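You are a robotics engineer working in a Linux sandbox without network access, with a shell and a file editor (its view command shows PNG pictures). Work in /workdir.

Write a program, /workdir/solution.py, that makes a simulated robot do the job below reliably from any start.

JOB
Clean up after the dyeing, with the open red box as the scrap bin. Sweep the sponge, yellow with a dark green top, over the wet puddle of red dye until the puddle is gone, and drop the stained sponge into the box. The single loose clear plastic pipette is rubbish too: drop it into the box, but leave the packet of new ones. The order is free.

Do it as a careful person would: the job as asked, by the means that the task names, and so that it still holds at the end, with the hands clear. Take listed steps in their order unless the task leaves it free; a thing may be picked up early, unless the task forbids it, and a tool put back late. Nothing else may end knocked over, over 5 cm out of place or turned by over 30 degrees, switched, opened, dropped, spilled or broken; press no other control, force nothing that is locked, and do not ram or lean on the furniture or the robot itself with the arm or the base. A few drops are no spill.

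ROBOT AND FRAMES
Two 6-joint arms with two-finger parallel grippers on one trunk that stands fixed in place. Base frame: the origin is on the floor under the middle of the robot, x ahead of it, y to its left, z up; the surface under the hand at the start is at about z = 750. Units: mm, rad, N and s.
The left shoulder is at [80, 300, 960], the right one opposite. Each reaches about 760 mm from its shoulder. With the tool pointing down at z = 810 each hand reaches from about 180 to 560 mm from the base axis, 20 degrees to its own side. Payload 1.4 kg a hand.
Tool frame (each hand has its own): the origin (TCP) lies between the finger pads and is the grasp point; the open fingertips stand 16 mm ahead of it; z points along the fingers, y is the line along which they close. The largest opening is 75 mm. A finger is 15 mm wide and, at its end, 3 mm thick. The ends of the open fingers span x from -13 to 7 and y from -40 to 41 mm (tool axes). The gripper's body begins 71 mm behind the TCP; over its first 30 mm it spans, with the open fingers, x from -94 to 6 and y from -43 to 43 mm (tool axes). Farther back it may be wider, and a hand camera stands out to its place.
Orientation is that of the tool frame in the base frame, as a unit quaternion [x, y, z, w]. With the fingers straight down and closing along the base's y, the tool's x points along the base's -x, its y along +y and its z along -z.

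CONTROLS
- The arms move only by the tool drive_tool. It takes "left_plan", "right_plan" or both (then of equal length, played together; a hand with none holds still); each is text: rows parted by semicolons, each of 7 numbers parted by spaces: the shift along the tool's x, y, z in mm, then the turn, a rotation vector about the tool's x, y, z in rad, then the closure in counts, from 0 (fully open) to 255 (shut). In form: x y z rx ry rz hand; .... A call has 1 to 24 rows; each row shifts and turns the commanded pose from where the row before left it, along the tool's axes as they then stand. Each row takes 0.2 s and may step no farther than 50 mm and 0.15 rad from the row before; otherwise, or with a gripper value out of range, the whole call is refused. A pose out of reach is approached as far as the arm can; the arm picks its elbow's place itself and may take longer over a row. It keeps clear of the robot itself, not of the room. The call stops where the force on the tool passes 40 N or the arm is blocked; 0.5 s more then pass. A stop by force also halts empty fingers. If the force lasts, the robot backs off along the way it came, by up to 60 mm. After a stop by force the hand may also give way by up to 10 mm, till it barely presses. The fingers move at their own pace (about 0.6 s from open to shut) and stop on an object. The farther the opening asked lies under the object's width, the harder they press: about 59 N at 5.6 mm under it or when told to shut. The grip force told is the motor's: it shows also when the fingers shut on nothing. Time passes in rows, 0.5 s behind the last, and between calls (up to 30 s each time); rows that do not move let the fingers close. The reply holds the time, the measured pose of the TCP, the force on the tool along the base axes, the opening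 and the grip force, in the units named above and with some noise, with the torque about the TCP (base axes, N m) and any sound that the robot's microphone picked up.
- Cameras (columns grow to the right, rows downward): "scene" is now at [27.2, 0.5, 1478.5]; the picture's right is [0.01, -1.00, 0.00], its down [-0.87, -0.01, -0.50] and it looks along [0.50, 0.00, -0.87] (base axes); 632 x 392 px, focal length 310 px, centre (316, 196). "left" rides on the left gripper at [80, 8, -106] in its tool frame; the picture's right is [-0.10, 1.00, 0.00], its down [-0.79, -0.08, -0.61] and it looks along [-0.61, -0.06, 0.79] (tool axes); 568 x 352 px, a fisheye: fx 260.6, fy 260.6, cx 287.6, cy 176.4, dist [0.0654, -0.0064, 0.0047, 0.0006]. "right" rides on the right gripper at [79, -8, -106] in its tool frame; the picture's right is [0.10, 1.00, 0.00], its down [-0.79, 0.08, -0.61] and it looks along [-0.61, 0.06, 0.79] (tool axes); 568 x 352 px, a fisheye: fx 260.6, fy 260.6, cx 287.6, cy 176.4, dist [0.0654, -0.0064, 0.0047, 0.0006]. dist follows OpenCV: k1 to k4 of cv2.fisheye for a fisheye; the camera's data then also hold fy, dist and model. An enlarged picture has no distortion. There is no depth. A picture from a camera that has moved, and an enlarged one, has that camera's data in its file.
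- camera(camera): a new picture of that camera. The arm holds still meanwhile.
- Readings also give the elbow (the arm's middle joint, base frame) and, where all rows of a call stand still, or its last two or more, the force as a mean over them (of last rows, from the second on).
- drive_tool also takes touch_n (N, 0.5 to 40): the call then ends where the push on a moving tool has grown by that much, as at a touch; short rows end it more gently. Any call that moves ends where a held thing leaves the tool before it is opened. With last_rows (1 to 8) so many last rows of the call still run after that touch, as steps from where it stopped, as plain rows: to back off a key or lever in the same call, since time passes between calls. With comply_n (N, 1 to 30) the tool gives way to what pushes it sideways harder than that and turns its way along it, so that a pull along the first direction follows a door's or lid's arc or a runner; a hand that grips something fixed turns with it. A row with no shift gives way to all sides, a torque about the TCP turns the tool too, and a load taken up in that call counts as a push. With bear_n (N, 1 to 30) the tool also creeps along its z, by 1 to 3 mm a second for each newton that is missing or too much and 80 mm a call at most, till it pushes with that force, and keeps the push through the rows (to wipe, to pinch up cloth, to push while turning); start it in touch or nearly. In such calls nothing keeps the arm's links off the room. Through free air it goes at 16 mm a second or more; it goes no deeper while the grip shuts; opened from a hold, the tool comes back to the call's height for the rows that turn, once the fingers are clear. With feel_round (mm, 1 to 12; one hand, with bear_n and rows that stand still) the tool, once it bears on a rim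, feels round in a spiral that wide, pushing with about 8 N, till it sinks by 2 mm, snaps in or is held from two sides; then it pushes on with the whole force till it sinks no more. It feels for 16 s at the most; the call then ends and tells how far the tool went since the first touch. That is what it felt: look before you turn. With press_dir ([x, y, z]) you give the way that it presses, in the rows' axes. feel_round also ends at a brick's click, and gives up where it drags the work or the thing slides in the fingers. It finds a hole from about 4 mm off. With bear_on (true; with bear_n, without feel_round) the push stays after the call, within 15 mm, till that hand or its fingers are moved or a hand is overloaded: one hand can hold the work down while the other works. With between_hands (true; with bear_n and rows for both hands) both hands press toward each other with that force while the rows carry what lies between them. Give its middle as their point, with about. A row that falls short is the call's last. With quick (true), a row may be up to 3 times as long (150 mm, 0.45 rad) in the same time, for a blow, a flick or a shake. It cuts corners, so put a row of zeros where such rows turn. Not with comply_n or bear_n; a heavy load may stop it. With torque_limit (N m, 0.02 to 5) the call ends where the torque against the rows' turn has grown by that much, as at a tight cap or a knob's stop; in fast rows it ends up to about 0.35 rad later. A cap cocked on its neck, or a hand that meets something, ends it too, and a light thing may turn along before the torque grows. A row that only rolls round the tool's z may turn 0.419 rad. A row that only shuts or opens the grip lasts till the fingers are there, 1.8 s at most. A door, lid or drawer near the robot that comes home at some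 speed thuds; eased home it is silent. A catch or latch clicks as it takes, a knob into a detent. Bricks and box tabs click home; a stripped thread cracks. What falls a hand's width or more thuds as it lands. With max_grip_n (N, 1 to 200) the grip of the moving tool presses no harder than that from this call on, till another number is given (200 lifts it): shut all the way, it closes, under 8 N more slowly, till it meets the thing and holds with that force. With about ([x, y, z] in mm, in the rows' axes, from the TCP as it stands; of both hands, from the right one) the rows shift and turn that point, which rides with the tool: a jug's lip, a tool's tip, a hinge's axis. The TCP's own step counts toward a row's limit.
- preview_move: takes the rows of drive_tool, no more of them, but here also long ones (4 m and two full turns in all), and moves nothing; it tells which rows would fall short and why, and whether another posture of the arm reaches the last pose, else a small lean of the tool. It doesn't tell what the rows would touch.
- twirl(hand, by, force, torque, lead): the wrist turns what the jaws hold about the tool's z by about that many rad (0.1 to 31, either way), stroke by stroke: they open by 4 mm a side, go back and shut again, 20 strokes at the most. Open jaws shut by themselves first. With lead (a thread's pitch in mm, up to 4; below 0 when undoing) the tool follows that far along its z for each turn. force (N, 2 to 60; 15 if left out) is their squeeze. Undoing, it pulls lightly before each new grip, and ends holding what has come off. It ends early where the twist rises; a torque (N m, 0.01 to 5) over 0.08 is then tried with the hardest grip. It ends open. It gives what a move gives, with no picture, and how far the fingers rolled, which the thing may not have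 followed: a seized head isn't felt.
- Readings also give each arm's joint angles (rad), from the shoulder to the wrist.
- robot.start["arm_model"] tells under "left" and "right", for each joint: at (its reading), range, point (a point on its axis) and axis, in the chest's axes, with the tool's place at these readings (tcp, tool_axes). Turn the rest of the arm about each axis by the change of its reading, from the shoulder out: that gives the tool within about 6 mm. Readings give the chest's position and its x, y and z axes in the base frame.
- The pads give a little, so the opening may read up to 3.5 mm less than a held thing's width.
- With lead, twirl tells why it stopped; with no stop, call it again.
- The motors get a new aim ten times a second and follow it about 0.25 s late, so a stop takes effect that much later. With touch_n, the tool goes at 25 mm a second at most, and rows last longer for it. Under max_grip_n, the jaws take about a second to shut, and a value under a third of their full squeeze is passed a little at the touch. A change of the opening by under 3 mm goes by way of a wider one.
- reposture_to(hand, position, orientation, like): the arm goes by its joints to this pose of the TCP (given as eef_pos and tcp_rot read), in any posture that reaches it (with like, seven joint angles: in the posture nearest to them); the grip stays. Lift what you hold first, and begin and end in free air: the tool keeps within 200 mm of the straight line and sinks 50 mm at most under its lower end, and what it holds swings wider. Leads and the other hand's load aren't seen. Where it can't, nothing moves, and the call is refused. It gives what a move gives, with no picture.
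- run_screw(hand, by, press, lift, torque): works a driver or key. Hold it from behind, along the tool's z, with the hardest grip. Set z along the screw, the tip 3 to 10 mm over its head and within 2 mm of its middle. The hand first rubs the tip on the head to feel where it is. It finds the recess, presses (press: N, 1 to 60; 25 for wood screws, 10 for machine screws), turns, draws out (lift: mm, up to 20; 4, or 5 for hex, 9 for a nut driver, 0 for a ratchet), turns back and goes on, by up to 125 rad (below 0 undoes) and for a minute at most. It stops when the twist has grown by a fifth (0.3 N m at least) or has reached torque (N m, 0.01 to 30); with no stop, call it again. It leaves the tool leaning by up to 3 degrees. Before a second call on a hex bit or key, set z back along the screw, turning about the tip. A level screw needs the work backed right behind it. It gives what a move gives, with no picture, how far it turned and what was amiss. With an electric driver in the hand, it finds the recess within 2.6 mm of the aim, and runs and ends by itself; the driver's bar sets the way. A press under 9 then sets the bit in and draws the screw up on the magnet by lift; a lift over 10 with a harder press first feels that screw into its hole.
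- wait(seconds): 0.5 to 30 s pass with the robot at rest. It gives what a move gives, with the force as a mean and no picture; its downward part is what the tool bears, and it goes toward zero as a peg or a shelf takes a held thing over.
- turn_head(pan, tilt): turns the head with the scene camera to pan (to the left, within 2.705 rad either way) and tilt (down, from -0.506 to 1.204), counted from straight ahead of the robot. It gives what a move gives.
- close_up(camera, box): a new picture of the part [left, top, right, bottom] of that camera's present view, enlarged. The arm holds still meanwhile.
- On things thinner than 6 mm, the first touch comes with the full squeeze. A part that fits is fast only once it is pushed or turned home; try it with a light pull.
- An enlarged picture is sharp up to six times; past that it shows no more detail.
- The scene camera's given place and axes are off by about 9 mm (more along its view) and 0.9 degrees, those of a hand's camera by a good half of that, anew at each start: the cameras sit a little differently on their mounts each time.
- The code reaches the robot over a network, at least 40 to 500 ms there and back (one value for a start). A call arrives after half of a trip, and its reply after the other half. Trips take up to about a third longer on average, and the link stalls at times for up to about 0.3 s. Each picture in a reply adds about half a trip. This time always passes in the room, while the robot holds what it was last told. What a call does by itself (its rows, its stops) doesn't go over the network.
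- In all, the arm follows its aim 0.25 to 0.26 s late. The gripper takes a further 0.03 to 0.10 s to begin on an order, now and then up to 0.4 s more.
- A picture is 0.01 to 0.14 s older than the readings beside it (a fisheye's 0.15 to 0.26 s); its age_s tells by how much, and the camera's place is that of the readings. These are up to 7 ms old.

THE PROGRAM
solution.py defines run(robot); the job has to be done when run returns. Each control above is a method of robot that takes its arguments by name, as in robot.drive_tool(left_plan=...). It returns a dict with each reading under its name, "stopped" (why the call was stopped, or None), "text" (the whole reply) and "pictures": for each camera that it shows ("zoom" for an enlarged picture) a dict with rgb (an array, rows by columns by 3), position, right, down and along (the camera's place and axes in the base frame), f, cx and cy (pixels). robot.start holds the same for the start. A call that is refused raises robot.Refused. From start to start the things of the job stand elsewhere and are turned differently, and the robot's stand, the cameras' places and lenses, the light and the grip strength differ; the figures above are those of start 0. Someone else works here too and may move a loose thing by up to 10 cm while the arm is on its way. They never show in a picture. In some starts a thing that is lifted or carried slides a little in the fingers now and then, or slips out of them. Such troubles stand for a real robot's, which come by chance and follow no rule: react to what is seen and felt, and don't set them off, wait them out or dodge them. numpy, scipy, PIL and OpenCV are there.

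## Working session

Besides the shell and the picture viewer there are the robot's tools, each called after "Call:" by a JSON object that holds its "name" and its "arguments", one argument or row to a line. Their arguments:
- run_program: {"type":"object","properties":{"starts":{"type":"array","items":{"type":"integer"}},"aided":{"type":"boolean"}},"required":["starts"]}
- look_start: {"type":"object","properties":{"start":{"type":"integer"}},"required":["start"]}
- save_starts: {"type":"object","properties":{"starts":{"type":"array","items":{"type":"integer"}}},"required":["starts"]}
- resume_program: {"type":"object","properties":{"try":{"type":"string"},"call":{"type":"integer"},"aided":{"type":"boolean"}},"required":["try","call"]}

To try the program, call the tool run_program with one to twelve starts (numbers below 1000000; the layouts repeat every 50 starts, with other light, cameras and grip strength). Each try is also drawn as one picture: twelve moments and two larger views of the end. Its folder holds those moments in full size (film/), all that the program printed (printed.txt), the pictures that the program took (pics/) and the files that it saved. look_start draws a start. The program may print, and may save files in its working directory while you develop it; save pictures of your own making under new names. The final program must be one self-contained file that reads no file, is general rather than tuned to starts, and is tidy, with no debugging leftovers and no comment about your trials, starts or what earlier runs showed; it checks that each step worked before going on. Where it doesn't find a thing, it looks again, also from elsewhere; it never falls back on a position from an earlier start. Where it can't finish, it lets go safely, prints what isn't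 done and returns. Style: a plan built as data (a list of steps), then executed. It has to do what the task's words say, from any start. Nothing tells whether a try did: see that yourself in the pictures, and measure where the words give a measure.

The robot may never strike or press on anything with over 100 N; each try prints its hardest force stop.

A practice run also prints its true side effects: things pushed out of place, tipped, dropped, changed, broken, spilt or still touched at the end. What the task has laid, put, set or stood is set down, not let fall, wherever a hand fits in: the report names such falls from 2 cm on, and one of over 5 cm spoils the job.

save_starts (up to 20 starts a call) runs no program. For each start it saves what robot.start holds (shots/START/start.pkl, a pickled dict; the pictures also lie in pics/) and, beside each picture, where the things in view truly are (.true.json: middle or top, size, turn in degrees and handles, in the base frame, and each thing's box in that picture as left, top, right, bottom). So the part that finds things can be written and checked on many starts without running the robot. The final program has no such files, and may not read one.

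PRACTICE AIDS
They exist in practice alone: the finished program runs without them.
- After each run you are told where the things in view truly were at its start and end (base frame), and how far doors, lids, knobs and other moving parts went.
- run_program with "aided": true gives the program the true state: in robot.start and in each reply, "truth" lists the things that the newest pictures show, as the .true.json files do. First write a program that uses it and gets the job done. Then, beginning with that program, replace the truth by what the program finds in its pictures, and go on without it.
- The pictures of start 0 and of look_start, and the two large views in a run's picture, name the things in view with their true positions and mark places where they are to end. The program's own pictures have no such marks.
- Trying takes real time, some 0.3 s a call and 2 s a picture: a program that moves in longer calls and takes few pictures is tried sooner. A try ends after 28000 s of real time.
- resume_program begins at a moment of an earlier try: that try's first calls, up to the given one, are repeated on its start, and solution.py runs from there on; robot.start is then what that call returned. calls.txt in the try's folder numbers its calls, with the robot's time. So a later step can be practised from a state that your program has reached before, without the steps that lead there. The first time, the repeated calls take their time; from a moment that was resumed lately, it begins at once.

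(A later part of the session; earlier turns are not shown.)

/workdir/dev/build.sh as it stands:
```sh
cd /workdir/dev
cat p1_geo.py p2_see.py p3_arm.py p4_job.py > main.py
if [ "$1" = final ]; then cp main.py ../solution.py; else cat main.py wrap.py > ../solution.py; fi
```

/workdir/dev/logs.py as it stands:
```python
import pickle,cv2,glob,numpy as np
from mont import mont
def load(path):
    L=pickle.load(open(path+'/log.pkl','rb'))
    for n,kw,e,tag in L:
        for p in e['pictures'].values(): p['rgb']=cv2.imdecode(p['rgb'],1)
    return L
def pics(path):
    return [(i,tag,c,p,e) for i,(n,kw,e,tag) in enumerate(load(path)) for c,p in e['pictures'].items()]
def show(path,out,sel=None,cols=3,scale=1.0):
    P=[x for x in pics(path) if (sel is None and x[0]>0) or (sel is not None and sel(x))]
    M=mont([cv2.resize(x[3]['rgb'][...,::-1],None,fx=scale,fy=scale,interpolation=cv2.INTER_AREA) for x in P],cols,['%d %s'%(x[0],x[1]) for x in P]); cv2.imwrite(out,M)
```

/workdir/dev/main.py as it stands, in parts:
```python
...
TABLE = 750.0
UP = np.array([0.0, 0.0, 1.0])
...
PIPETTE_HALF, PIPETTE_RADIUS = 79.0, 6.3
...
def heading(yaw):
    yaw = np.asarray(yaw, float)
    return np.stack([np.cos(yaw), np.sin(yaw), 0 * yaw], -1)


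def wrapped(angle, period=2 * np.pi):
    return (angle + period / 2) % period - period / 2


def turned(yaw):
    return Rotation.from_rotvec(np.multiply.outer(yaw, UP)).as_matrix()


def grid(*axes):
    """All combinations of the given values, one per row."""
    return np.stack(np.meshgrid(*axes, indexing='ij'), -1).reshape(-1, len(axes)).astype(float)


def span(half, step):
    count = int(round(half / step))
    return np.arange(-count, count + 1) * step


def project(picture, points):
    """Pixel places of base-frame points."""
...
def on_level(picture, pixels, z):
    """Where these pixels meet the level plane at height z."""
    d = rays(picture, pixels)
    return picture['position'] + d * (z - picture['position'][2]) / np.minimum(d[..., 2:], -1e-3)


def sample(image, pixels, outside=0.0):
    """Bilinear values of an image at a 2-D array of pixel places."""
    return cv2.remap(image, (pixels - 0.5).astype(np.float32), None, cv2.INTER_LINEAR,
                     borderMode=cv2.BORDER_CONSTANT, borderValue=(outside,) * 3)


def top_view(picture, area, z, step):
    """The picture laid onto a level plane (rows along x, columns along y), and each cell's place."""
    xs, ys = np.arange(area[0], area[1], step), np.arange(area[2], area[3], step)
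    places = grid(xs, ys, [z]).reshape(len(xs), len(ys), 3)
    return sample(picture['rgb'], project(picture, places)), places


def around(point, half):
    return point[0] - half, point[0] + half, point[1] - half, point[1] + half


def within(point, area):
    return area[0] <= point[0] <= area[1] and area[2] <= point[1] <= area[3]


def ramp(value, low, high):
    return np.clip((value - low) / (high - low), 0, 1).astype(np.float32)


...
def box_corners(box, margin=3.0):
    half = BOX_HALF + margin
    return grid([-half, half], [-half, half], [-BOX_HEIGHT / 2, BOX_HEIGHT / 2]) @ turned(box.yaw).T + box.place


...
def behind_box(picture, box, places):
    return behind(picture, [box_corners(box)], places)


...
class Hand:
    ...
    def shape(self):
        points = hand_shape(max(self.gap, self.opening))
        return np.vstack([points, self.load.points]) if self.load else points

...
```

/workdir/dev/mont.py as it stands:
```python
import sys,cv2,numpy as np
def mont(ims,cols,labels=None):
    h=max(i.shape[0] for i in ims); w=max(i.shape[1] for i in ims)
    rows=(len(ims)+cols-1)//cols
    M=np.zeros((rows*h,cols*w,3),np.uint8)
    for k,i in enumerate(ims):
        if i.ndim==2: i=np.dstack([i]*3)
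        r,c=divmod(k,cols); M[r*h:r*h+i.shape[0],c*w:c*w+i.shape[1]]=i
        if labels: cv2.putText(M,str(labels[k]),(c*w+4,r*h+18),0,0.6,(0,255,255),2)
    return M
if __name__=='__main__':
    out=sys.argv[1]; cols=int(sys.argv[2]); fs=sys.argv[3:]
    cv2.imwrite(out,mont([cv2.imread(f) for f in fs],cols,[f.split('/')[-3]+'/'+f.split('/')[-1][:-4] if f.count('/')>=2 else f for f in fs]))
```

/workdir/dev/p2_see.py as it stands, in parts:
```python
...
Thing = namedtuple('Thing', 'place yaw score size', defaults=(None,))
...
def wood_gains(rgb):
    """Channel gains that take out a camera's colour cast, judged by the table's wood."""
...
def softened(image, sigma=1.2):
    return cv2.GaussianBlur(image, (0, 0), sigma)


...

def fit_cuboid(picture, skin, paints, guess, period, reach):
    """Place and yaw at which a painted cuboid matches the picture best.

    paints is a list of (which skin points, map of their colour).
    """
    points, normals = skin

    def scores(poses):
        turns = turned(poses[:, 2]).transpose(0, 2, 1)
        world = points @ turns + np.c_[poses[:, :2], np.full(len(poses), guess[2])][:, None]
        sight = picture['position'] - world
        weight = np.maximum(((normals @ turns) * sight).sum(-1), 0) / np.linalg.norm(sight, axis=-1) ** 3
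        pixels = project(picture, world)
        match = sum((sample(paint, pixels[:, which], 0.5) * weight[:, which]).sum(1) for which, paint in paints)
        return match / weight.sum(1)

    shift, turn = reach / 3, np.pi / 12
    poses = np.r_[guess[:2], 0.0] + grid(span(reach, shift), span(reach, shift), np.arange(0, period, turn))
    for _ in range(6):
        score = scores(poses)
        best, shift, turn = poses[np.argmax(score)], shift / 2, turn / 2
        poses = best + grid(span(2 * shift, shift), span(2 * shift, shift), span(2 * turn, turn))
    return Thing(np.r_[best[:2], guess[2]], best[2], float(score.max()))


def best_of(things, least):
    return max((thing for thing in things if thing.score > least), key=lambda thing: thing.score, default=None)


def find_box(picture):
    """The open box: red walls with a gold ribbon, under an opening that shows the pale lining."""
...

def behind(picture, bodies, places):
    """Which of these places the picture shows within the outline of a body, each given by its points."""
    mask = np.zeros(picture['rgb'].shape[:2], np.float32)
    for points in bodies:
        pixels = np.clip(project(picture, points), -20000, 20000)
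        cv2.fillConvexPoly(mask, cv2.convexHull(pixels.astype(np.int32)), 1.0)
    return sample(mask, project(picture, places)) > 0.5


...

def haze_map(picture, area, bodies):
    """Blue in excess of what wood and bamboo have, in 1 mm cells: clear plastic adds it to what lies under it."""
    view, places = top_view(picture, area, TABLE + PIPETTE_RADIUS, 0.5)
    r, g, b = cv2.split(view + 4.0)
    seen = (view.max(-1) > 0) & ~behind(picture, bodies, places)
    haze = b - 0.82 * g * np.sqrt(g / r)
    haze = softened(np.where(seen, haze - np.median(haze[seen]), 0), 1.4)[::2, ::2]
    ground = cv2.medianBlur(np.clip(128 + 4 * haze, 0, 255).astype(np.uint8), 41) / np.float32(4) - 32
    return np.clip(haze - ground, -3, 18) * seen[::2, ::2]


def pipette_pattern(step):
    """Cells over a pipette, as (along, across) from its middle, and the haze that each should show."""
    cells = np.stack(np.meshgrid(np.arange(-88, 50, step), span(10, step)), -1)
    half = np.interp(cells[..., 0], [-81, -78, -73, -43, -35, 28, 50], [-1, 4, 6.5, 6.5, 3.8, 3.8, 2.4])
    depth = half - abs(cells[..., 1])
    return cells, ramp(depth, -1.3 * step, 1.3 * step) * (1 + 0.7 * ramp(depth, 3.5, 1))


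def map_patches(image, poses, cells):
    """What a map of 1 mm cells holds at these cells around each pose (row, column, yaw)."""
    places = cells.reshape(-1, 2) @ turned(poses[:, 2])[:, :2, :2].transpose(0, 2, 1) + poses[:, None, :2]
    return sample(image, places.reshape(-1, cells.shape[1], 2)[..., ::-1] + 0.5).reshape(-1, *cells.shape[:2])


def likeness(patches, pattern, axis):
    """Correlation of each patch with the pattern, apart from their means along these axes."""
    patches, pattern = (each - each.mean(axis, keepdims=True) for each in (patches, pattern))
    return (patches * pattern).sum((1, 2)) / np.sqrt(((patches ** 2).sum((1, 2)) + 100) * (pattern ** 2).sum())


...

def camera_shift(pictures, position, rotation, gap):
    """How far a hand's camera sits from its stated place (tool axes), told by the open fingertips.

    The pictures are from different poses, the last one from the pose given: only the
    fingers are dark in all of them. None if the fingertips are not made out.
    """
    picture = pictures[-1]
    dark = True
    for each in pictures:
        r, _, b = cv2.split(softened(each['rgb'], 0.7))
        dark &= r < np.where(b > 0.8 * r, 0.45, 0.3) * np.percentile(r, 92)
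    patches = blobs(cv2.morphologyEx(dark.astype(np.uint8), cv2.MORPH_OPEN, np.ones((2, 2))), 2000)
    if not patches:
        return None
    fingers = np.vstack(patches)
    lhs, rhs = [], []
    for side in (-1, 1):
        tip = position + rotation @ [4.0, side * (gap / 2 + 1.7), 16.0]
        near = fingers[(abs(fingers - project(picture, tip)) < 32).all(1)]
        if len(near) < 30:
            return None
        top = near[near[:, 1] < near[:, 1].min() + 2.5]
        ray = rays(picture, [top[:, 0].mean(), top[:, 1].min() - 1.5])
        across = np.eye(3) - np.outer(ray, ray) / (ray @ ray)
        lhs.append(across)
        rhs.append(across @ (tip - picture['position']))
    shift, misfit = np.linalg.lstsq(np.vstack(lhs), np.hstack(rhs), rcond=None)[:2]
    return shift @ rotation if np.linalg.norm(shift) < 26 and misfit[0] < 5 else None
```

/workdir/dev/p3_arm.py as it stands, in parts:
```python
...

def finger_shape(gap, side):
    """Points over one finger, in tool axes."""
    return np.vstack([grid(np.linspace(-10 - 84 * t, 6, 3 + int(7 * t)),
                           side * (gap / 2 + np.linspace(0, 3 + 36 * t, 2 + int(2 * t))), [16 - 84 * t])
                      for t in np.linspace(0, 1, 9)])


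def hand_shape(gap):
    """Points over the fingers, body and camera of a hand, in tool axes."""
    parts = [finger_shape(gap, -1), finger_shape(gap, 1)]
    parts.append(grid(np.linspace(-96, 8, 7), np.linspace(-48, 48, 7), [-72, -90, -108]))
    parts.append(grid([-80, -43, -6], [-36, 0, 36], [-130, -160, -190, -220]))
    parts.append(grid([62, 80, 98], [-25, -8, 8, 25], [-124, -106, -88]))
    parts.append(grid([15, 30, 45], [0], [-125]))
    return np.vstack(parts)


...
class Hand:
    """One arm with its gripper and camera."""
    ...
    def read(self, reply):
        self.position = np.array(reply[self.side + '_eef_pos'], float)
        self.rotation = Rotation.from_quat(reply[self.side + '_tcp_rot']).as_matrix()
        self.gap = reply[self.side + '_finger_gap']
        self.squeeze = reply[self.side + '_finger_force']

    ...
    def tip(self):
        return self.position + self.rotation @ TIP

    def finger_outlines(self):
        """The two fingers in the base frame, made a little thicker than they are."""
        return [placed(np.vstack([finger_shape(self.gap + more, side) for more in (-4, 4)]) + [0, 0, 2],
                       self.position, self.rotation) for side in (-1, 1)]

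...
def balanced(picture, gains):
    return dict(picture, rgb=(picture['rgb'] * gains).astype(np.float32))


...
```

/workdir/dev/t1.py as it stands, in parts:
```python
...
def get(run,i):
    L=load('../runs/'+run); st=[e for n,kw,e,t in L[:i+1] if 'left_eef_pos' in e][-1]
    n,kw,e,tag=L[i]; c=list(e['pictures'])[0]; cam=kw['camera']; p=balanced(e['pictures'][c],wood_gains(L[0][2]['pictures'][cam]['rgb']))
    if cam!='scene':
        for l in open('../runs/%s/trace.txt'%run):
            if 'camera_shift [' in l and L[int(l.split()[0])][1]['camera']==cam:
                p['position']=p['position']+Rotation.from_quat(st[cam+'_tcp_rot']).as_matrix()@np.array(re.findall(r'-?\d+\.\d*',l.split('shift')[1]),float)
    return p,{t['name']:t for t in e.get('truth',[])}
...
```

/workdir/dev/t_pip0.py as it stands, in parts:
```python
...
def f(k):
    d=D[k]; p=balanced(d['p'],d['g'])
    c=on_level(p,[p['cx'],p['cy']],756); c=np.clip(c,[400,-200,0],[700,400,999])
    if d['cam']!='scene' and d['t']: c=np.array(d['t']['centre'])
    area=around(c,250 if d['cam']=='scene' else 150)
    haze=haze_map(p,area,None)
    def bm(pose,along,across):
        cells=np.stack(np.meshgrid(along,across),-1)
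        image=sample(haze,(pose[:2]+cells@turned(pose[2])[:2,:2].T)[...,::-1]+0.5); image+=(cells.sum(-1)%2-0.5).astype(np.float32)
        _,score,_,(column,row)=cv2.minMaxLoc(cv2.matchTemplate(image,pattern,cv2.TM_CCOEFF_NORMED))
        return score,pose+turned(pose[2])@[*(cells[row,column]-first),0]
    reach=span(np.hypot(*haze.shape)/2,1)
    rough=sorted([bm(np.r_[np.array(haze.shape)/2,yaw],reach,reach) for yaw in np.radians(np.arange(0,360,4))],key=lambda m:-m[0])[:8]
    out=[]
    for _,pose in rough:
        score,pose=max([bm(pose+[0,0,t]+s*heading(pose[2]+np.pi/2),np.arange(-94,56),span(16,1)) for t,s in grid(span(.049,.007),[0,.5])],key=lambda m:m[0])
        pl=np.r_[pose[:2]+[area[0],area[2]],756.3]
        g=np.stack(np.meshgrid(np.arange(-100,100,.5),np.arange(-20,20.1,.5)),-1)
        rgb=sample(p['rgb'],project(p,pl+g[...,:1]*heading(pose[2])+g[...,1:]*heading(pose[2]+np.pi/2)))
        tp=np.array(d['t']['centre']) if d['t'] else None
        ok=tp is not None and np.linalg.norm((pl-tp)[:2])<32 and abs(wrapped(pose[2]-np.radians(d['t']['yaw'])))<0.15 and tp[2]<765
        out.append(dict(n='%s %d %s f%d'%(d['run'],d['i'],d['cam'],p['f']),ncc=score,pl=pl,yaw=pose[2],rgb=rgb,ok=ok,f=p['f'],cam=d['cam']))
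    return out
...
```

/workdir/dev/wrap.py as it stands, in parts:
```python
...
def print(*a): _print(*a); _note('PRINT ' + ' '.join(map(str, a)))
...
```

View /workdir/out/m.png

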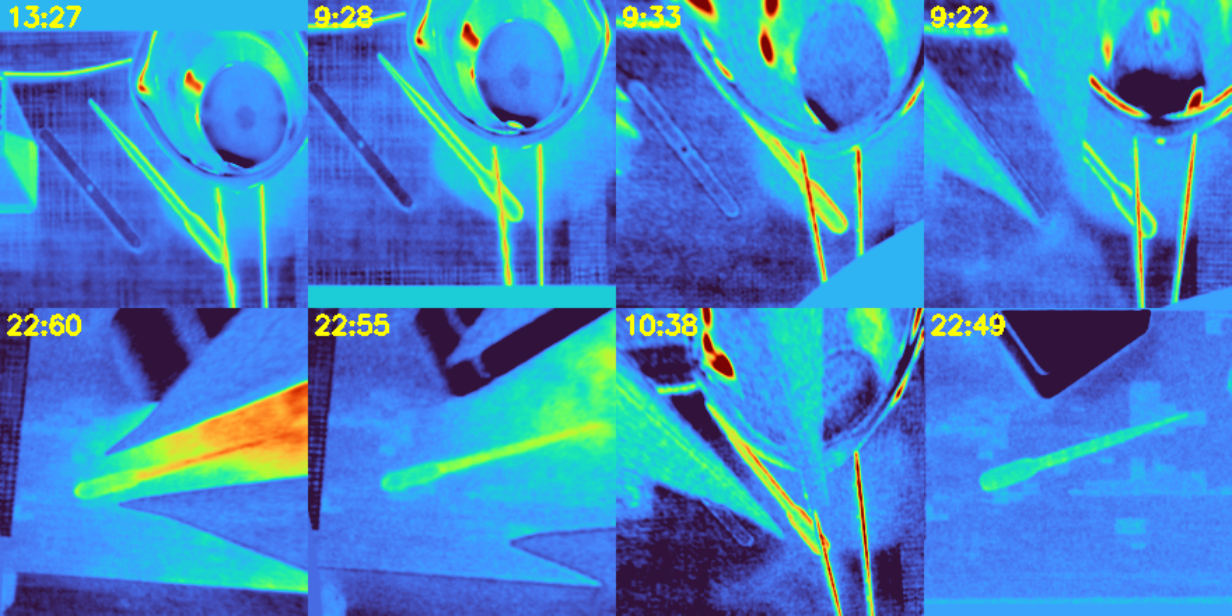

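```bash
cd /workdir/dev && cp p2_see.py out/p2_v2.py && cp p4_job.py out/p4_v2.py && python3 - <<'E'
s=open('p2_see.py').read()
# shared refinement
a=s.index("    shift, turn = reach / 3, np.pi / 12"); b=s.index("def best_of")
s=s[:a]+'''    pose, score = best_pose(scores, guess, reach, reach / 3, np.arange(0, period, np.pi / 12))
    return Thing(np.r_[pose[:2], guess[2]], pose[2], score)


'''+s[b:]
s=s.replace('''def fit_cuboid(''','''def best_pose(scores, guess, reach, shift, yaws):
    """The (x, y, yaw) within reach of the guess that scores best, and its score; searched from coarse to fine."""
    poses, turn = np.r_[guess[:2], 0.0] + grid(span(reach, shift), span(reach, shift), yaws), yaws[1] - yaws[0]
    for _ in range(6):
        score = np.hstack([scores(part) for part in np.array_split(poses, len(poses) // 5000 + 1)])
        best, shift, turn = poses[np.argmax(score)], shift / 2, turn / 2
        poses = best + grid(span(2 * shift, shift), span(2 * shift, shift), span(2 * turn, turn))
    return best, float(score.max())


def fit_cuboid(''')
s=s.replace('''def behind(picture''','''def pot_shape():
    """Points on the pot's rim, the two rods of its handle, and its bowl. It leans on the handle, which lies along -x."""
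    around_it = heading(np.radians(np.arange(0, 360, 6)))
    rim = around_it * (61 + 6 * np.exp(-(around_it[:, :1] / 0.22) ** 2))
    rods = [np.linspace([-61, 15.5 * side, -4], [-174, 10 * side, -4], 24) for side in (-1, 1)]
    bowl = [around_it * radius - UP * depth for radius, depth in ((52, 12), (46, 26), (40, 40), (32, 52), (16, 52))]
    hook = np.linspace([61, 0, 0], [86, 0, -4], 5)
    lean = Rotation.from_rotvec([0, -0.3, 0])
    return [lean.apply(part) + UP * 62 for part in (rim, *rods, np.vstack([*bowl, hook]))]


def pot_parts(pot):
    return [part @ turned(pot.yaw).T + pot.place for part in pot_shape()]


def find_pot(picture, area):
    """The melting pot, by the edges of its rim and handle. Its place is on the table under the rim's middle."""
    level, eye = TABLE + 50, np.asarray(picture['position'])
    view, _ = top_view(picture, area, level, 1.0)
    slope = np.hypot(*np.gradient(softened(np.log(view[..., 1] + 12), 1.2)))
    edges = softened(ramp(slope, 0.03, 0.12) * cv2.erode(ramp(view.max(-1), 0, 1), np.ones((9, 9))), 2.5)
    rim, *rods, _ = pot_shape()
    points = np.vstack([rim[::2], *(rod[::2] for rod in rods)])

    def scores(poses):
        world = points @ turned(poses[:, 2]).transpose(0, 2, 1) + np.c_[poses[:, :2], np.full(len(poses), TABLE)][:, None]
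        flat = eye + (world - eye) * (level - eye[2]) / (world[..., 2:] - eye[2])
        edge = sample(edges, (flat[..., :2] - [area[0], area[2]])[..., ::-1] + 0.5)
        return np.sqrt(edge[:, :len(rim) // 2].mean(1) * edge[:, len(rim) // 2:].mean(1))

    middle, reach = np.reshape(area, (2, 2)).mean(1), (area[1] - area[0]) / 2 - 50
    pose, score = best_pose(scores, middle, reach, 6.0, np.radians(np.arange(0, 360, 5)))
    return best_of([Thing(np.r_[pose[:2], TABLE], pose[2], score)], 0.0)


def behind(picture''')
open('p2_see.py','w').write(s)
E
sh build.sh; cat > t_pot.py <<'E'
from t1 import *
import glob,time,pickle,json
from multiprocessing import Pool
cv2.setNumThreads(1)
def f(a):
    if isinstance(a,int):
        d=pickle.load(open(f'../shots/{a}/start.pkl','rb')); raw=d['pictures']['scene']; p=balanced(raw,wood_gains(raw['rgb']))
        T={t['name']:t for t in json.load(open(f'../shots/{a}/pics/000_scene.true.json'))['things']}; area=(300,760,0,460)
    else:
        L=load('../runs/'+a); T={t['name']:t for t in L[0][2]['truth']}
        i=[i for i,x in enumerate(L) if 'loose_pipette' in x[3]][0]; p,_=get(a,i); area=(300,760,0,460)
    t=time.time(); r=find_pot(p,area); c=np.array(T['melting pot']['centre'])
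    r2=find_pot(p,(450,910,-460,0)) if isinstance(a,int) else None
    return a,(r.place-c)[:2].round(),round(np.degrees(wrapped(r.yaw))),round(r.score,2),round(time.time()-t,1),r2 and round(r2.score,2)
if __name__=='__main__':
    for r in Pool(2).map(f,[x[8:] for x in sorted(glob.glob('../runs/009*')+glob.glob('../runs/012*'))]+[2,3,4,34]): print(*r)
E
python3 t_pot.py
```

```text
009_start1 [-63. 242.] -168 0.69 1.3 None
009_start12 [-59. 245.] -170 0.7 1.1 None
009_start33 [-48. 252.] -164 0.67 1.1 None
009_start9 [  3. 216.] -130 0.68 0.9 None
012_start10 [-10. 199.] -124 0.68 1.0 None
012_start13 [-28. 201.] -141 0.71 1.2 None
012_start22 [  2. 202.] -143 0.7 1.1 None
012_start29 [-53. 244.] -166 0.72 1.2 None
012_start5 [-28. 210.] -140 0.7 1.2 None
012_start9 [  4. 216.] -130 0.68 1.0 None
2 [155. 220.] -155 0.7 2.5 0.53
3 [27. 11.] 1 0.72 2.0 0.43
4 [52.  4.] 0 0.77 2.5 0.51
34 [28. -2.] -1 0.72 1.9 0.46
```

```bash
cd /workdir/dev && python3 - <<'E'
s=open('p2_see.py').read()
a=s.index("def find_pot"); b=s.index("def behind(picture")
s=s[:a]+'''def find_pot(picture, area):
    """The melting pot, by edges that run along its rim and handle. Its place is on the table, under the bowl."""
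    level, eye = TABLE + 50, np.asarray(picture['position'])
    view, _ = top_view(picture, area, level, 1.0)
    slopes = np.gradient(softened(np.log(view[..., 1] + 12), 1.2))
    across = 2 * np.arctan2(slopes[1], slopes[0])
    edges = softened(np.dstack([np.cos(across), np.sin(across)]) * ramp(np.hypot(*slopes), 0.02, 0.1)[..., None], 2.0)
    rim, *rods, _ = (part[::2] for part in pot_shape())
    points = np.vstack([rim, *rods])
    normals = np.r_[np.linspace(0, 2 * np.pi, len(rim), endpoint=False), np.full(len(points) - len(rim), np.pi / 2)]

    def scores(poses):
        world = points @ turned(poses[:, 2]).transpose(0, 2, 1) + np.c_[poses[:, :2], np.full(len(poses), TABLE)][:, None]
        flat = eye + (world - eye) * (level - eye[2]) / (world[..., 2:] - eye[2])
        edge = sample(edges, (flat[..., :2] - [area[0], area[2]])[..., ::-1] + 0.5)
        match = (edge * heading(2 * (normals + poses[:, 2:]))[..., :2]).sum(-1)
        return 0.65 * match[:, :len(rim)].mean(1) + 0.35 * match[:, len(rim):].mean(1)

    middle, reach = np.reshape(area, (2, 2)).mean(1), (area[1] - area[0]) / 2 - 50
    pose, score = best_pose(scores, middle, reach, 5.0, np.radians(np.arange(0, 360, 5)))
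    return best_of([Thing(np.r_[pose[:2], TABLE], pose[2], score)], 0.0)


'''+s[b:]
open('p2_see.py','w').write(s)
E
sh build.sh; python3 t_pot.py
```

```text
009_start1 [22. -7.] 1 0.63 2.5 None
009_start12 [25. -1.] 0 0.61 2.5 None
009_start33 [37. 10.] 1 0.62 2.3 None
009_start9 [46.  9.] 1 0.62 2.3 None
012_start10 [30. -2.] 1 0.62 2.2 None
012_start13 [18. -0.] 2 0.62 2.2 None
012_start22 [42. -5.] 1 0.64 2.2 None
012_start29 [33.  2.] 1 0.63 2.6 None
012_start5 [11.  9.] 1 0.57 2.3 None
012_start9 [46.  9.] 1 0.62 2.6 None
2 [34.  3.] 0 0.55 5.1 0.28
3 [32. 11.] 0 0.57 4.8 0.29
4 [54.  6.] -1 0.55 4.9 0.3
34 [34.  2.] 1 0.58 4.2 0.26
```

```bash
cd /workdir/dev && python3 - <<'E'
s=open('p2_see.py').read()
s=s.replace("pose[2], score)], 0.0)","pose[2], score)], 0.42)")
a=s.index("def haze_map"); b=s.index("def pipette_pattern")
s=s[:a]+'''def haze_map(picture, area, bodies):
    """Narrow strips with more blue than wood and bamboo have: clear plastic adds it to what lies under it.

    Gives this haze in 1 mm cells, and which cells are seen and not behind one of the bodies.
    """
    view, places = top_view(picture, area, TABLE + PIPETTE_RADIUS, 0.5)
    r, g, b = cv2.split(view + 4.0)
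    seen = ((view.max(-1) > 0) & ~behind(picture, bodies, places))[::2, ::2]
    haze = softened(b - 0.82 * g * np.sqrt(g / r), 1.4)[::2, ::2]
    disc = cv2.getStructuringElement(cv2.MORPH_ELLIPSE, (DISC, DISC))
    ground = cv2.erode(np.where(seen, softened(haze, GS), 255), disc)
    ground = softened(cv2.dilate(np.where(seen, ground, -255), disc).clip(-30), 1.0)
    return np.clip(haze - ground, -3, 18) * seen, np.float32(seen)

DISC, GS, HID = 21, 1.0, 0.3

'''+s[b:]
a=s.index("def likeness"); b=s.index("def camera_shift")
s=s[:a]+'''def likeness(patches, seen, pattern, axis):
    """Correlation of the seen part of each patch with the pattern, apart from their means along these axes."""
    count = seen.sum(axis, keepdims=True) + 1e-3
    patches, pattern = (each - (each * seen).sum(axis, keepdims=True) / count for each in (patches, pattern))
    power = ((seen * patches ** 2).sum((1, 2)) + 100) * ((seen + HID * (1 - seen)) * pattern ** 2).sum((1, 2))
    return (seen * patches * pattern).sum((1, 2)) / np.sqrt(power)


def pipette_candidates(haze, yaws, count):
    """Poses (row, column, yaw) in a haze map at which a pipette's outline fits roughly."""
    cells, pattern = pipette_pattern(2)
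    haze, reach = softened(haze), span(np.hypot(*haze.shape) / 2, 2)
    everywhere = np.stack(np.meshgrid(reach, reach), -1)
    grain = np.float32(everywhere.sum(-1) % 4 / 4)
    found = []
    for yaw in yaws:
        middle = np.r_[np.array(haze.shape) / 2, yaw]
        fit = cv2.matchTemplate(map_patches(haze, middle[None], everywhere)[0] + grain, pattern, cv2.TM_CCOEFF_NORMED)
        _, score, _, (column, row) = cv2.minMaxLoc(fit)
        found.append((score, middle + turned(yaw) @ [*(everywhere[row, column] - cells[0, 0]), 0]))
    distinct = []
    for _, pose in sorted(found, key=lambda match: -match[0]):
        if all(np.linalg.norm((pose - other)[:2]) > 60 or abs(wrapped(pose[2] - other[2])) > 0.2 for other in distinct):
            distinct.append(pose)
    return distinct[:count]


def find_pipette(picture, area, least, bodies, yaws=span(np.pi, 0.043)):
    """The loose pipette; its yaw points from the bulb to the tip.

    It has to fit as a whole, and also in what sets it apart from any straight line.
    """
    haze, seen = haze_map(picture, area, bodies)
    cells, pattern = pipette_pattern(1)
    found = []
    for best in pipette_candidates(haze, yaws, 8):
        for slide, shift, turn in ((3, 1, 0.015), (3, 1, 0.015), (0.8, 0.3, 0.005)):
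            poses = best + grid(span(3 * slide, slide), span(2 * shift, shift), span(2 * turn, turn)) @ turned(best[2]).T
            patches = map_patches(haze, poses, cells), map_patches(seen, poses, cells)
            fits = np.array([likeness(*patches, pattern, axis) for axis in ((-2, -1), -1)])
            pick = np.argmax(fits.sum(0))
            best = poses[pick]
        found.append(Thing(np.r_[best[:2] + [area[0], area[2]], TABLE + PIPETTE_RADIUS], best[2], fits[:, pick].min()))
    return best_of(found, least)


'''+s[b:]
s=s.replace('''def find_pot(''','''def pot_outlines(pot, margin):
    """The pot's bowl and each rod of its handle, made wider by a margin."""
    rim, *rods, bowl = pot_parts(pot)
    wider = margin * heading(np.arange(6) * np.pi / 3)
    return [(part[:, None] + wider).reshape(-1, 3) for part in (np.vstack([rim, bowl]), *rods)]


def find_pot(''')
open('p2_see.py','w').write(s)
s=open('p3_arm.py').read()
a=s.index("def finger_shape"); b=s.index("def hand_shape")
s=s[:a]+'''def finger_shape(gap, side):
    """Points over one finger, in tool axes: a wedge that grows wider and thicker from its tip."""
    layers = []
    for height in np.linspace(0, 84, 12):
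        width, thickness = max(16, 8 + 0.8 * height), np.interp(height, [15, 32, 70], [3, 6.5, 22])
        layers.append(grid(6 - np.linspace(0, width, int(2.5 + width / 9)), side * (gap / 2 + np.r_[0, thickness]), [16 - height]))
    return np.vstack(layers)


'''+s[b:]
open('p3_arm.py','w').write(s)
E
sh build.sh; cat > ds.py <<'E'
from logs import *
from main import *
import glob,pickle,re,types,sys
from multiprocessing import Pool
cv2.setNumThreads(1)
def one(path):
    D=[]
    try: L=load(path)
    except Exception as e: return D
    if 'truth' not in L[0][2]: return D
    G={c:wood_gains(p['rgb']) for c,p in L[0][2]['pictures'].items()}
    st={}; sh={}; T={}
    try:
        for l in open(path+'/trace.txt'):
            if 'camera_shift [' in l: sh[L[int(l.split()[0])][1]['camera']]=np.array(re.findall(r'-?\d+\.\d*',l.split('camera_shift')[1]),float)
    except Exception as e: pass
    seen=set()
    for i,(n,kw,e,tag) in enumerate(L):
        if 'left_eef_pos' in e: st=e
        for t in e.get('truth',[]): T[t['name']]=t
        for c,p in e['pictures'].items():
            cam=kw.get('camera',c)
            if not ((c=='zoom' or (cam!='scene' and i>0)) and (path[8:]<'007' or 'pipette' in tag)): continue
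            t=T.get('pipette'); fo=[]
            k=(cam,round(p['f']),tuple(np.round(np.array(p['position'])/8)),round(p['cx']/15),str(t and np.round(np.array(t['centre'])/6)))
            if k in seen: continue
            seen.add(k)
            if cam!='scene':
                h=types.SimpleNamespace(position=np.array(st[cam+'_eef_pos']),rotation=Rotation.from_quat(st[cam+'_tcp_rot']).as_matrix(),gap=st[cam+'_finger_gap'])
                fo=Hand.finger_outlines(h)
                if cam in sh: p['position']=p['position']+h.rotation@sh[cam]
            q=balanced(p,G[cam]); pc=np.array(T['melting pot']['centre'])+[35,0,0]
            pot=find_pot(q,around(pc,220) if cam=='scene' else around(pc,200))
            box=find_box(q) if cam=='scene' else None
            D.append(dict(run=path[8:],i=i,tag=tag,cam=cam,p=p,g=G[cam],t=t,fo=fo,pot=pot,box=box,pc=pc))
    return D
if __name__=='__main__':
    D=sum(Pool(2).map(one,sorted(glob.glob('../runs/*'))),[]); print(len(D))
    pickle.dump(D,open('out/ds.pkl','wb'))
    for d in D:
        if d['run']>'012' and d['cam']!='scene': print(d['run'],d['i'],d['pot'] and ((d['pot'].place-d['pc'])[:2].round(),round(d['pot'].score,2)),end='; ')
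E
time python3 ds.py
```

```text
252
012_start10 16 None; 012_start10 19 None; 012_start10 31 None; 012_start10 38 None; 012_start10 52 None; 012_start10 57 None; 012_start13 18 (array([12., -0.]), 0.48); 012_start13 22 (array([11., -2.]), 0.43); 012_start22 16 None; 012_start22 20 None; 012_start22 55 None; 012_start22 60 None; 012_start22 75 None; 012_start22 119 None; 012_start29 18 None; 012_start29 22 None; 012_start5 16 (array([24.,  7.]), 0.45); 012_start5 20 None; 012_start9 18 None; 012_start9 22 None; 012_start9 33 (array([13., -3.]), 0.42); 012_start9 67 None; 012_start9 94 (array([12., -2.]), 0.46); 012_start9 99 None; 
real	5m39.538s
user	9m47.392s
sys	0m38.601s
```

```bash
cd /workdir/dev && cat > t_pip.py <<'E'
from logs import *
import main,sys
from main import *
import pickle,time
from multiprocessing import Pool
cv2.setNumThreads(1)
D=pickle.load(open('out/ds.pkl','rb'))
def f(a):
    k,par=a
    for n,v in par.items(): setattr(main,n,v)
    d=D[k]; p=balanced(d['p'],d['g']); tp=np.array(d['t']['centre']); ty=np.radians(d['t']['yaw'])
    if d['cam']=='scene':
        c=np.clip(on_level(p,np.array(p['rgb'].shape[1::-1])/2,756),[400,-200,0],[700,400,999])
        r=find_pipette(p,around(c,250 if p['f']<1200 else 125),0,([box_corners(d['box'])] if d['box'] else [])+(pot_outlines(d['pot'],par.get('M',3)) if d['pot'] else []))
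        u=project(p,tp+np.outer([-70,40],heading(ty))); vis=tp[2]<765 and (u>0).all() and (u<p['rgb'].shape[1::-1]).all() and not(d['box'] and behind_box(p,d['box'],tp[None,None]).all())
    else:
        vis=tp[2]<765 and np.linalg.norm(tp-p['position'])<300
        if not vis: tp=np.array([500,250,756.]); ty=0.58
        r=find_pipette(p,around(tp,125),0,d['fo']+(pot_outlines(d['pot'],4) if d['pot'] and par.get('HP') else []),ty+span(0.26,0.043))
    return '%s %d %s f%d'%(d['run'],d['i'],d['cam'],p['f']),r,tp,ty,vis
if __name__=='__main__':
  which=sys.argv[1]
  for par in eval(sys.argv[2]):
    R=Pool(2).map(f,[(k,par) for k in range(len(D)) if (D[k]['cam']=='scene')==(which=='scene') and D[k]['t']])
    pos=[];neg=[];miss=[]
    for n,r,tp,ty,vis in R:
        ok=r and vis and np.linalg.norm((r.place-tp)[:2])<34 and abs(wrapped(r.yaw-ty))<.2
        if vis and not ok: miss.append(n)
        if r: (pos if ok else neg).append((round(float(r.score),2),n,str((r.place-tp)[:2].round()),round(float(np.degrees(wrapped(r.yaw-ty))))))
    print(par,'POS',len(pos),np.median([p[0] for p in pos]),'MISS',miss); [print('  ',*p) for p in sorted(pos)[:int(sys.argv[3])]]
    print('NEG'); [print('  ',*p) for p in sorted(neg,key=lambda p:-p[0])[:4]]
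E
time python3 t_pip.py hand "[{},{'HP':1}]" 9
```

```text
{} POS 56 0.81 MISS ['008_start9 83 right f260', '008_start9 106 right f260', '012_start10 19 left f260']
   0.25 012_start13 22 left f260 [-8. 32.] 4
   0.47 012_start9 22 left f260 [ 3. -5.] -1
   0.55 012_start9 99 left f260 [ 7. -3.] -1
   0.63 012_start10 38 left f260 [-4.  8.] 3
   0.64 012_start10 31 left f260 [-8.  6.] 3
   0.64 012_start9 33 left f260 [ 5. -3.] 0
   0.65 012_start22 60 left f260 [ -2. -21.] -3
   0.67 012_start22 119 left f260 [ -2. -21.] -3
   0.68 012_start9 67 left f260 [ 8. -2.] -1
NEG
   0.56 006_start0 16 right f260 [19. 36.] -3
   0.46 007_start0 191 left f260 [-28. 138.] -19
   0.45 004_start0 33 right f260 [-54. -44.] -19
   0.45 004_start0 41 right f260 [-46. -53.] -16
{'HP': 1} POS 56 0.81 MISS ['008_start9 83 right f260', '008_start9 106 right f260', '012_start10 19 left f260']
   0.38 012_start9 94 left f260 [19.  8.] 0
   0.44 012_start13 22 left f260 [11. -8.] -6
   0.47 012_start9 22 left f260 [ 3. -5.] -1
   0.55 012_start9 99 left f260 [ 7. -3.] -1
   0.59 012_start9 33 left f260 [ 6. -3.] 0
   0.63 012_start10 38 left f260 [-4.  8.] 3
   0.64 012_start10 31 left f260 [-8.  6.] 3
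   0.65 012_start22 60 left f260 [ -2. -21.] -3
   0.67 012_start22 119 left f260 [ -2. -21.] -3
NEG
   0.56 006_start0 16 right f260 [19. 36.] -3
   0.46 007_start0 191 left f260 [-28. 138.] -19
   0.45 004_start0 33 right f260 [-54. -44.] -19
   0.45 004_start0 41 right f260 [-46. -53.] -16
real	0m51.433s
user	1m28.366s
sys	0m9.181s
```

```bash
cd /workdir/dev && time python3 t_pip.py scene "[{}]" 10
```

```text
{} POS 64 0.89 MISS ['004_start0 25 scene f1932', '005_start12 5 scene f629', '005_start13 5 scene f630', '005_start2 5 scene f628', '005_start20 5 scene f628', '005_start22 5 scene f629', '005_start9 5 scene f628', '008_start9 13 scene f686', '008_start9 48 scene f888', '009_start1 13 scene f606', '009_start12 8 scene f606', '009_start33 8 scene f608', '009_start9 8 scene f605', '012_start10 10 scene f605', '012_start10 23 scene f605', '012_start10 46 scene f605', '012_start13 10 scene f606', '012_start13 25 scene f606', '012_start13 34 scene f634', '012_start13 39 scene f630', '012_start13 40 scene f829', '012_start13 58 scene f822', '012_start13 70 scene f638', '012_start13 77 scene f829', '012_start13 94 scene f634', '012_start22 10 scene f606', '012_start29 10 scene f605', '012_start5 10 scene f605', '012_start9 10 scene f605', '012_start9 26 scene f605', '012_start9 27 scene f888', '012_start9 60 scene f605', '012_start9 61 scene f888', '012_start9 79 scene f849', '012_start9 80 scene f918', '012_start9 84 scene f583', '012_start9 86 scene f632', '012_start9 87 scene f888', '012_start9 88 scene f1561', '012_start9 104 scene f609']
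   0.41 012_start9 28 scene f2200 [24. 19.] 1
   0.59 012_start22 45 scene f606 [10. -7.] 0
   0.69 012_start9 62 scene f2252 [13.  9.] 1
   0.71 012_start22 48 scene f856 [ 9. -6.] 0
   0.71 012_start9 85 scene f1445 [14.  5.] 1
   0.75 012_start10 25 scene f854 [-5. -2.] 1
   0.78 012_start13 26 scene f892 [-16.  -0.] 2
   0.78 012_start13 38 scene f744 [-14.   2.] 3
   0.78 012_start13 44 scene f883 [-16.  -0.] 2
   0.79 007_start0 116 scene f929 [-11.   1.] 0
NEG
   0.73 012_start13 75 scene f1575 [-15.   2.] 3
   0.53 009_start9 45 scene f888 [219. 316.] 106
   0.53 009_start9 77 scene f888 [-26. 408.] 86
   0.52 008_start9 48 scene f888 [221. 313.] 106
real	1m54.021s
user	3m36.022s
sys	0m6.229s
```

```bash
cd /workdir/dev && cat > t3.py <<'E'
from t1 import *
import pickle
D={(d['run'],d['i']):d for d in pickle.load(open('out/ds.pkl','rb'))}
ims=[];lab=[]
for k in (('012_start9',27),('012_start9',28),('012_start9',62),('012_start9',88),('012_start13',26)):
    d=D[k]; p=balanced(d['p'],d['g']); tp=np.array(d['t']['centre']); pot=d['pot']
    print(k,pot and (pot.place.round(),round(np.degrees(pot.yaw)),round(pot.score,2)),d['box'] and d['box'].place.round())
    h,seen=haze_map(p,around(tp,110),pot_outlines(pot,3) if pot else [])
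    im=cv2.applyColorMap(np.clip((h+3)*255/21,0,255).astype(np.uint8),cv2.COLORMAP_TURBO); im[seen==0]=128
    ims.append(im[::-1,::-1].copy()); lab.append('%s:%d'%(k[0][9:],k[1]))
cv2.imwrite('../out/m.png',cv2.resize(mont(ims,5,lab),None,fx=1.3,fy=1.3))
E
python3 t3.py
```

```text
('012_start9', 27) (array([634., 127., 750.]), 1, 0.62) None
('012_start9', 28) (array([635., 126., 750.]), 1, 0.44) None
('012_start9', 62) None None
('012_start9', 88) (array([649., 110., 750.]), -1, 0.53) None
('012_start13', 26) (array([606., 168., 750.]), 2, 0.61) [716. -39. 798.]
```

View /workdir/out/m.png

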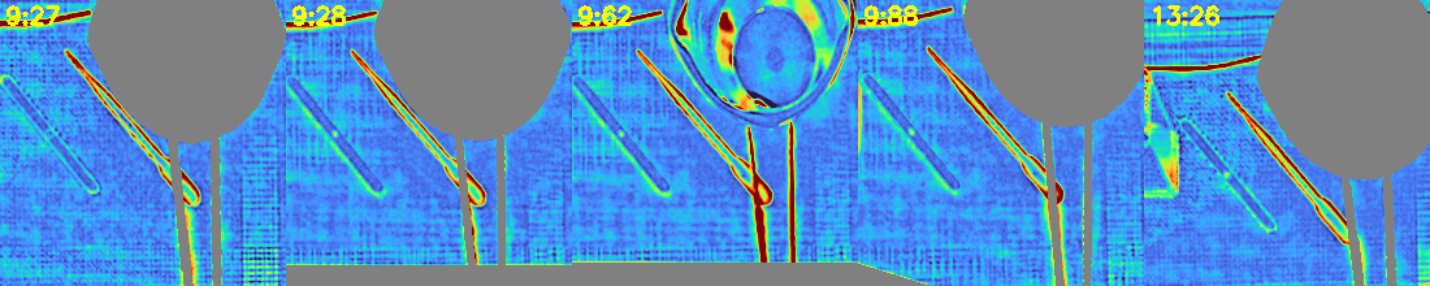

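```bash
cd /workdir/dev && python3 - <<'E'
s=open('p2_see.py').read()
s=s.replace("np.arange(-88, 50, step)","np.arange(-88, END, step)").replace("[-81, -78, -73, -43, -35, 28, 50], [-1, 4, 6.5, 6.5, 3.8, 3.8, 2.4]","[-81, -78, -73, -43, -35, 28, 50, 77, 81], [-1.5, 4, 6.5, 6.5, 3.8, 3.8, 2.7, 1.2, -1.5]").replace("DISC, GS, HID = 21, 1.0, 0.3","DISC, GS, HID, END = 21, 1.0, 0.3, 89")
s=s.replace("""    rim, *rods, bowl = pot_parts(pot)
""","").replace("for part in (np.vstack([rim, bowl]), *rods)]","for part in pot_parts(pot)[:3]]")
open('p2_see.py','w').write(s)
s=open('t_pip.py').read()
s=s.replace("vis=tp[2]<765 and (u>0)","vis=tp[2]<765 and within(tp,around(c,(250 if p['f']<1200 else 125)-55)) and (u>0)")
s=s.replace("(D[k]['cam']=='scene')==(which=='scene') and D[k]['t']","(D[k]['cam']=='scene')==(which=='scene') and D[k]['t'] and (which!='scene' or D[k]['p']['f']>700)")
open('t_pip.py','w').write(s)
E
sh build.sh; time python3 t_pip.py scene "[{'END':89,'M':2},{'END':50,'M':2}]" 8;  python3 t_pip.py hand "[{'END':89}]" 7
```

```text
{'END': 89, 'M': 2} POS 59 0.91 MISS ['004_start0 25 scene f1932']
   0.75 012_start9 62 scene f2252 [13.  9.] 1
   0.76 012_start22 48 scene f856 [ 9. -6.] 0
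   0.76 012_start9 61 scene f888 [13.  9.] 1
   0.77 012_start10 47 scene f884 [-5. -4.] 2
   0.77 012_start10 48 scene f1816 [-4. -4.] 2
   0.77 012_start9 88 scene f1561 [15.  5.] 1
   0.78 012_start10 24 scene f884 [-7. -4.] 1
   0.79 012_start9 27 scene f888 [13.  9.] 1
NEG
   0.69 012_start10 25 scene f854 [-5. -3.] 1
   0.61 009_start9 45 scene f888 [219. 319.] 106
   0.61 009_start9 77 scene f888 [-27. 406.] 86
   0.59 008_start9 48 scene f888 [221. 316.] 106
{'END': 50, 'M': 2} POS 58 0.895 MISS ['004_start0 25 scene f1932', '012_start9 61 scene f888']
   0.69 012_start9 62 scene f2252 [13.  9.] 1
   0.69 012_start9 88 scene f1561 [15.  5.] 1
   0.71 012_start22 48 scene f856 [ 9. -6.] 0
   0.76 012_start13 26 scene f892 [-16.  -0.] 2
   0.76 012_start13 44 scene f883 [-16.  -0.] 2
   0.76 012_start9 27 scene f888 [13.  9.] 1
   0.77 012_start13 33 scene f1454 [-20.  -3.] 2
   0.77 012_start13 38 scene f744 [-14.   2.] 2
NEG
   0.75 012_start10 25 scene f854 [-5. -3.] 1
   0.71 012_start13 75 scene f1575 [-14.   3.] 3
   0.69 012_start9 85 scene f1445 [14.  5.] 1
   0.52 009_start9 77 scene f888 [-26. 408.] 86
{'END': 89} POS 55 0.81 MISS ['008_start9 83 right f260', '008_start9 106 right f260', '012_start10 19 left f260', '012_start13 22 left f260']
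   0.49 012_start9 22 left f260 [ 3. -4.] 0
   0.55 012_start10 31 left f260 [-18.  -1.] 4
   0.55 012_start22 60 left f260 [ -2. -20.] -4
   0.58 012_start22 119 left f260 [ -2. -20.] -3
   0.6 012_start10 38 left f260 [-4.  8.] 3
   0.6 012_start9 33 left f260 [ 5. -2.] 1
   0.63 009_start12 20 left f260 [-3. -3.] -1
NEG
   0.53 006_start0 16 right f260 [20. 37.] -3
   0.51 004_start0 33 right f260 [-56. -44.] -19
   0.49 004_start0 46 right f260 [-71. -33.] -13
   0.44 004_start0 38 right f260 [-70. -37.] -16
real	3m5.543s
user	5m47.301s
sys	0m10.125s
```

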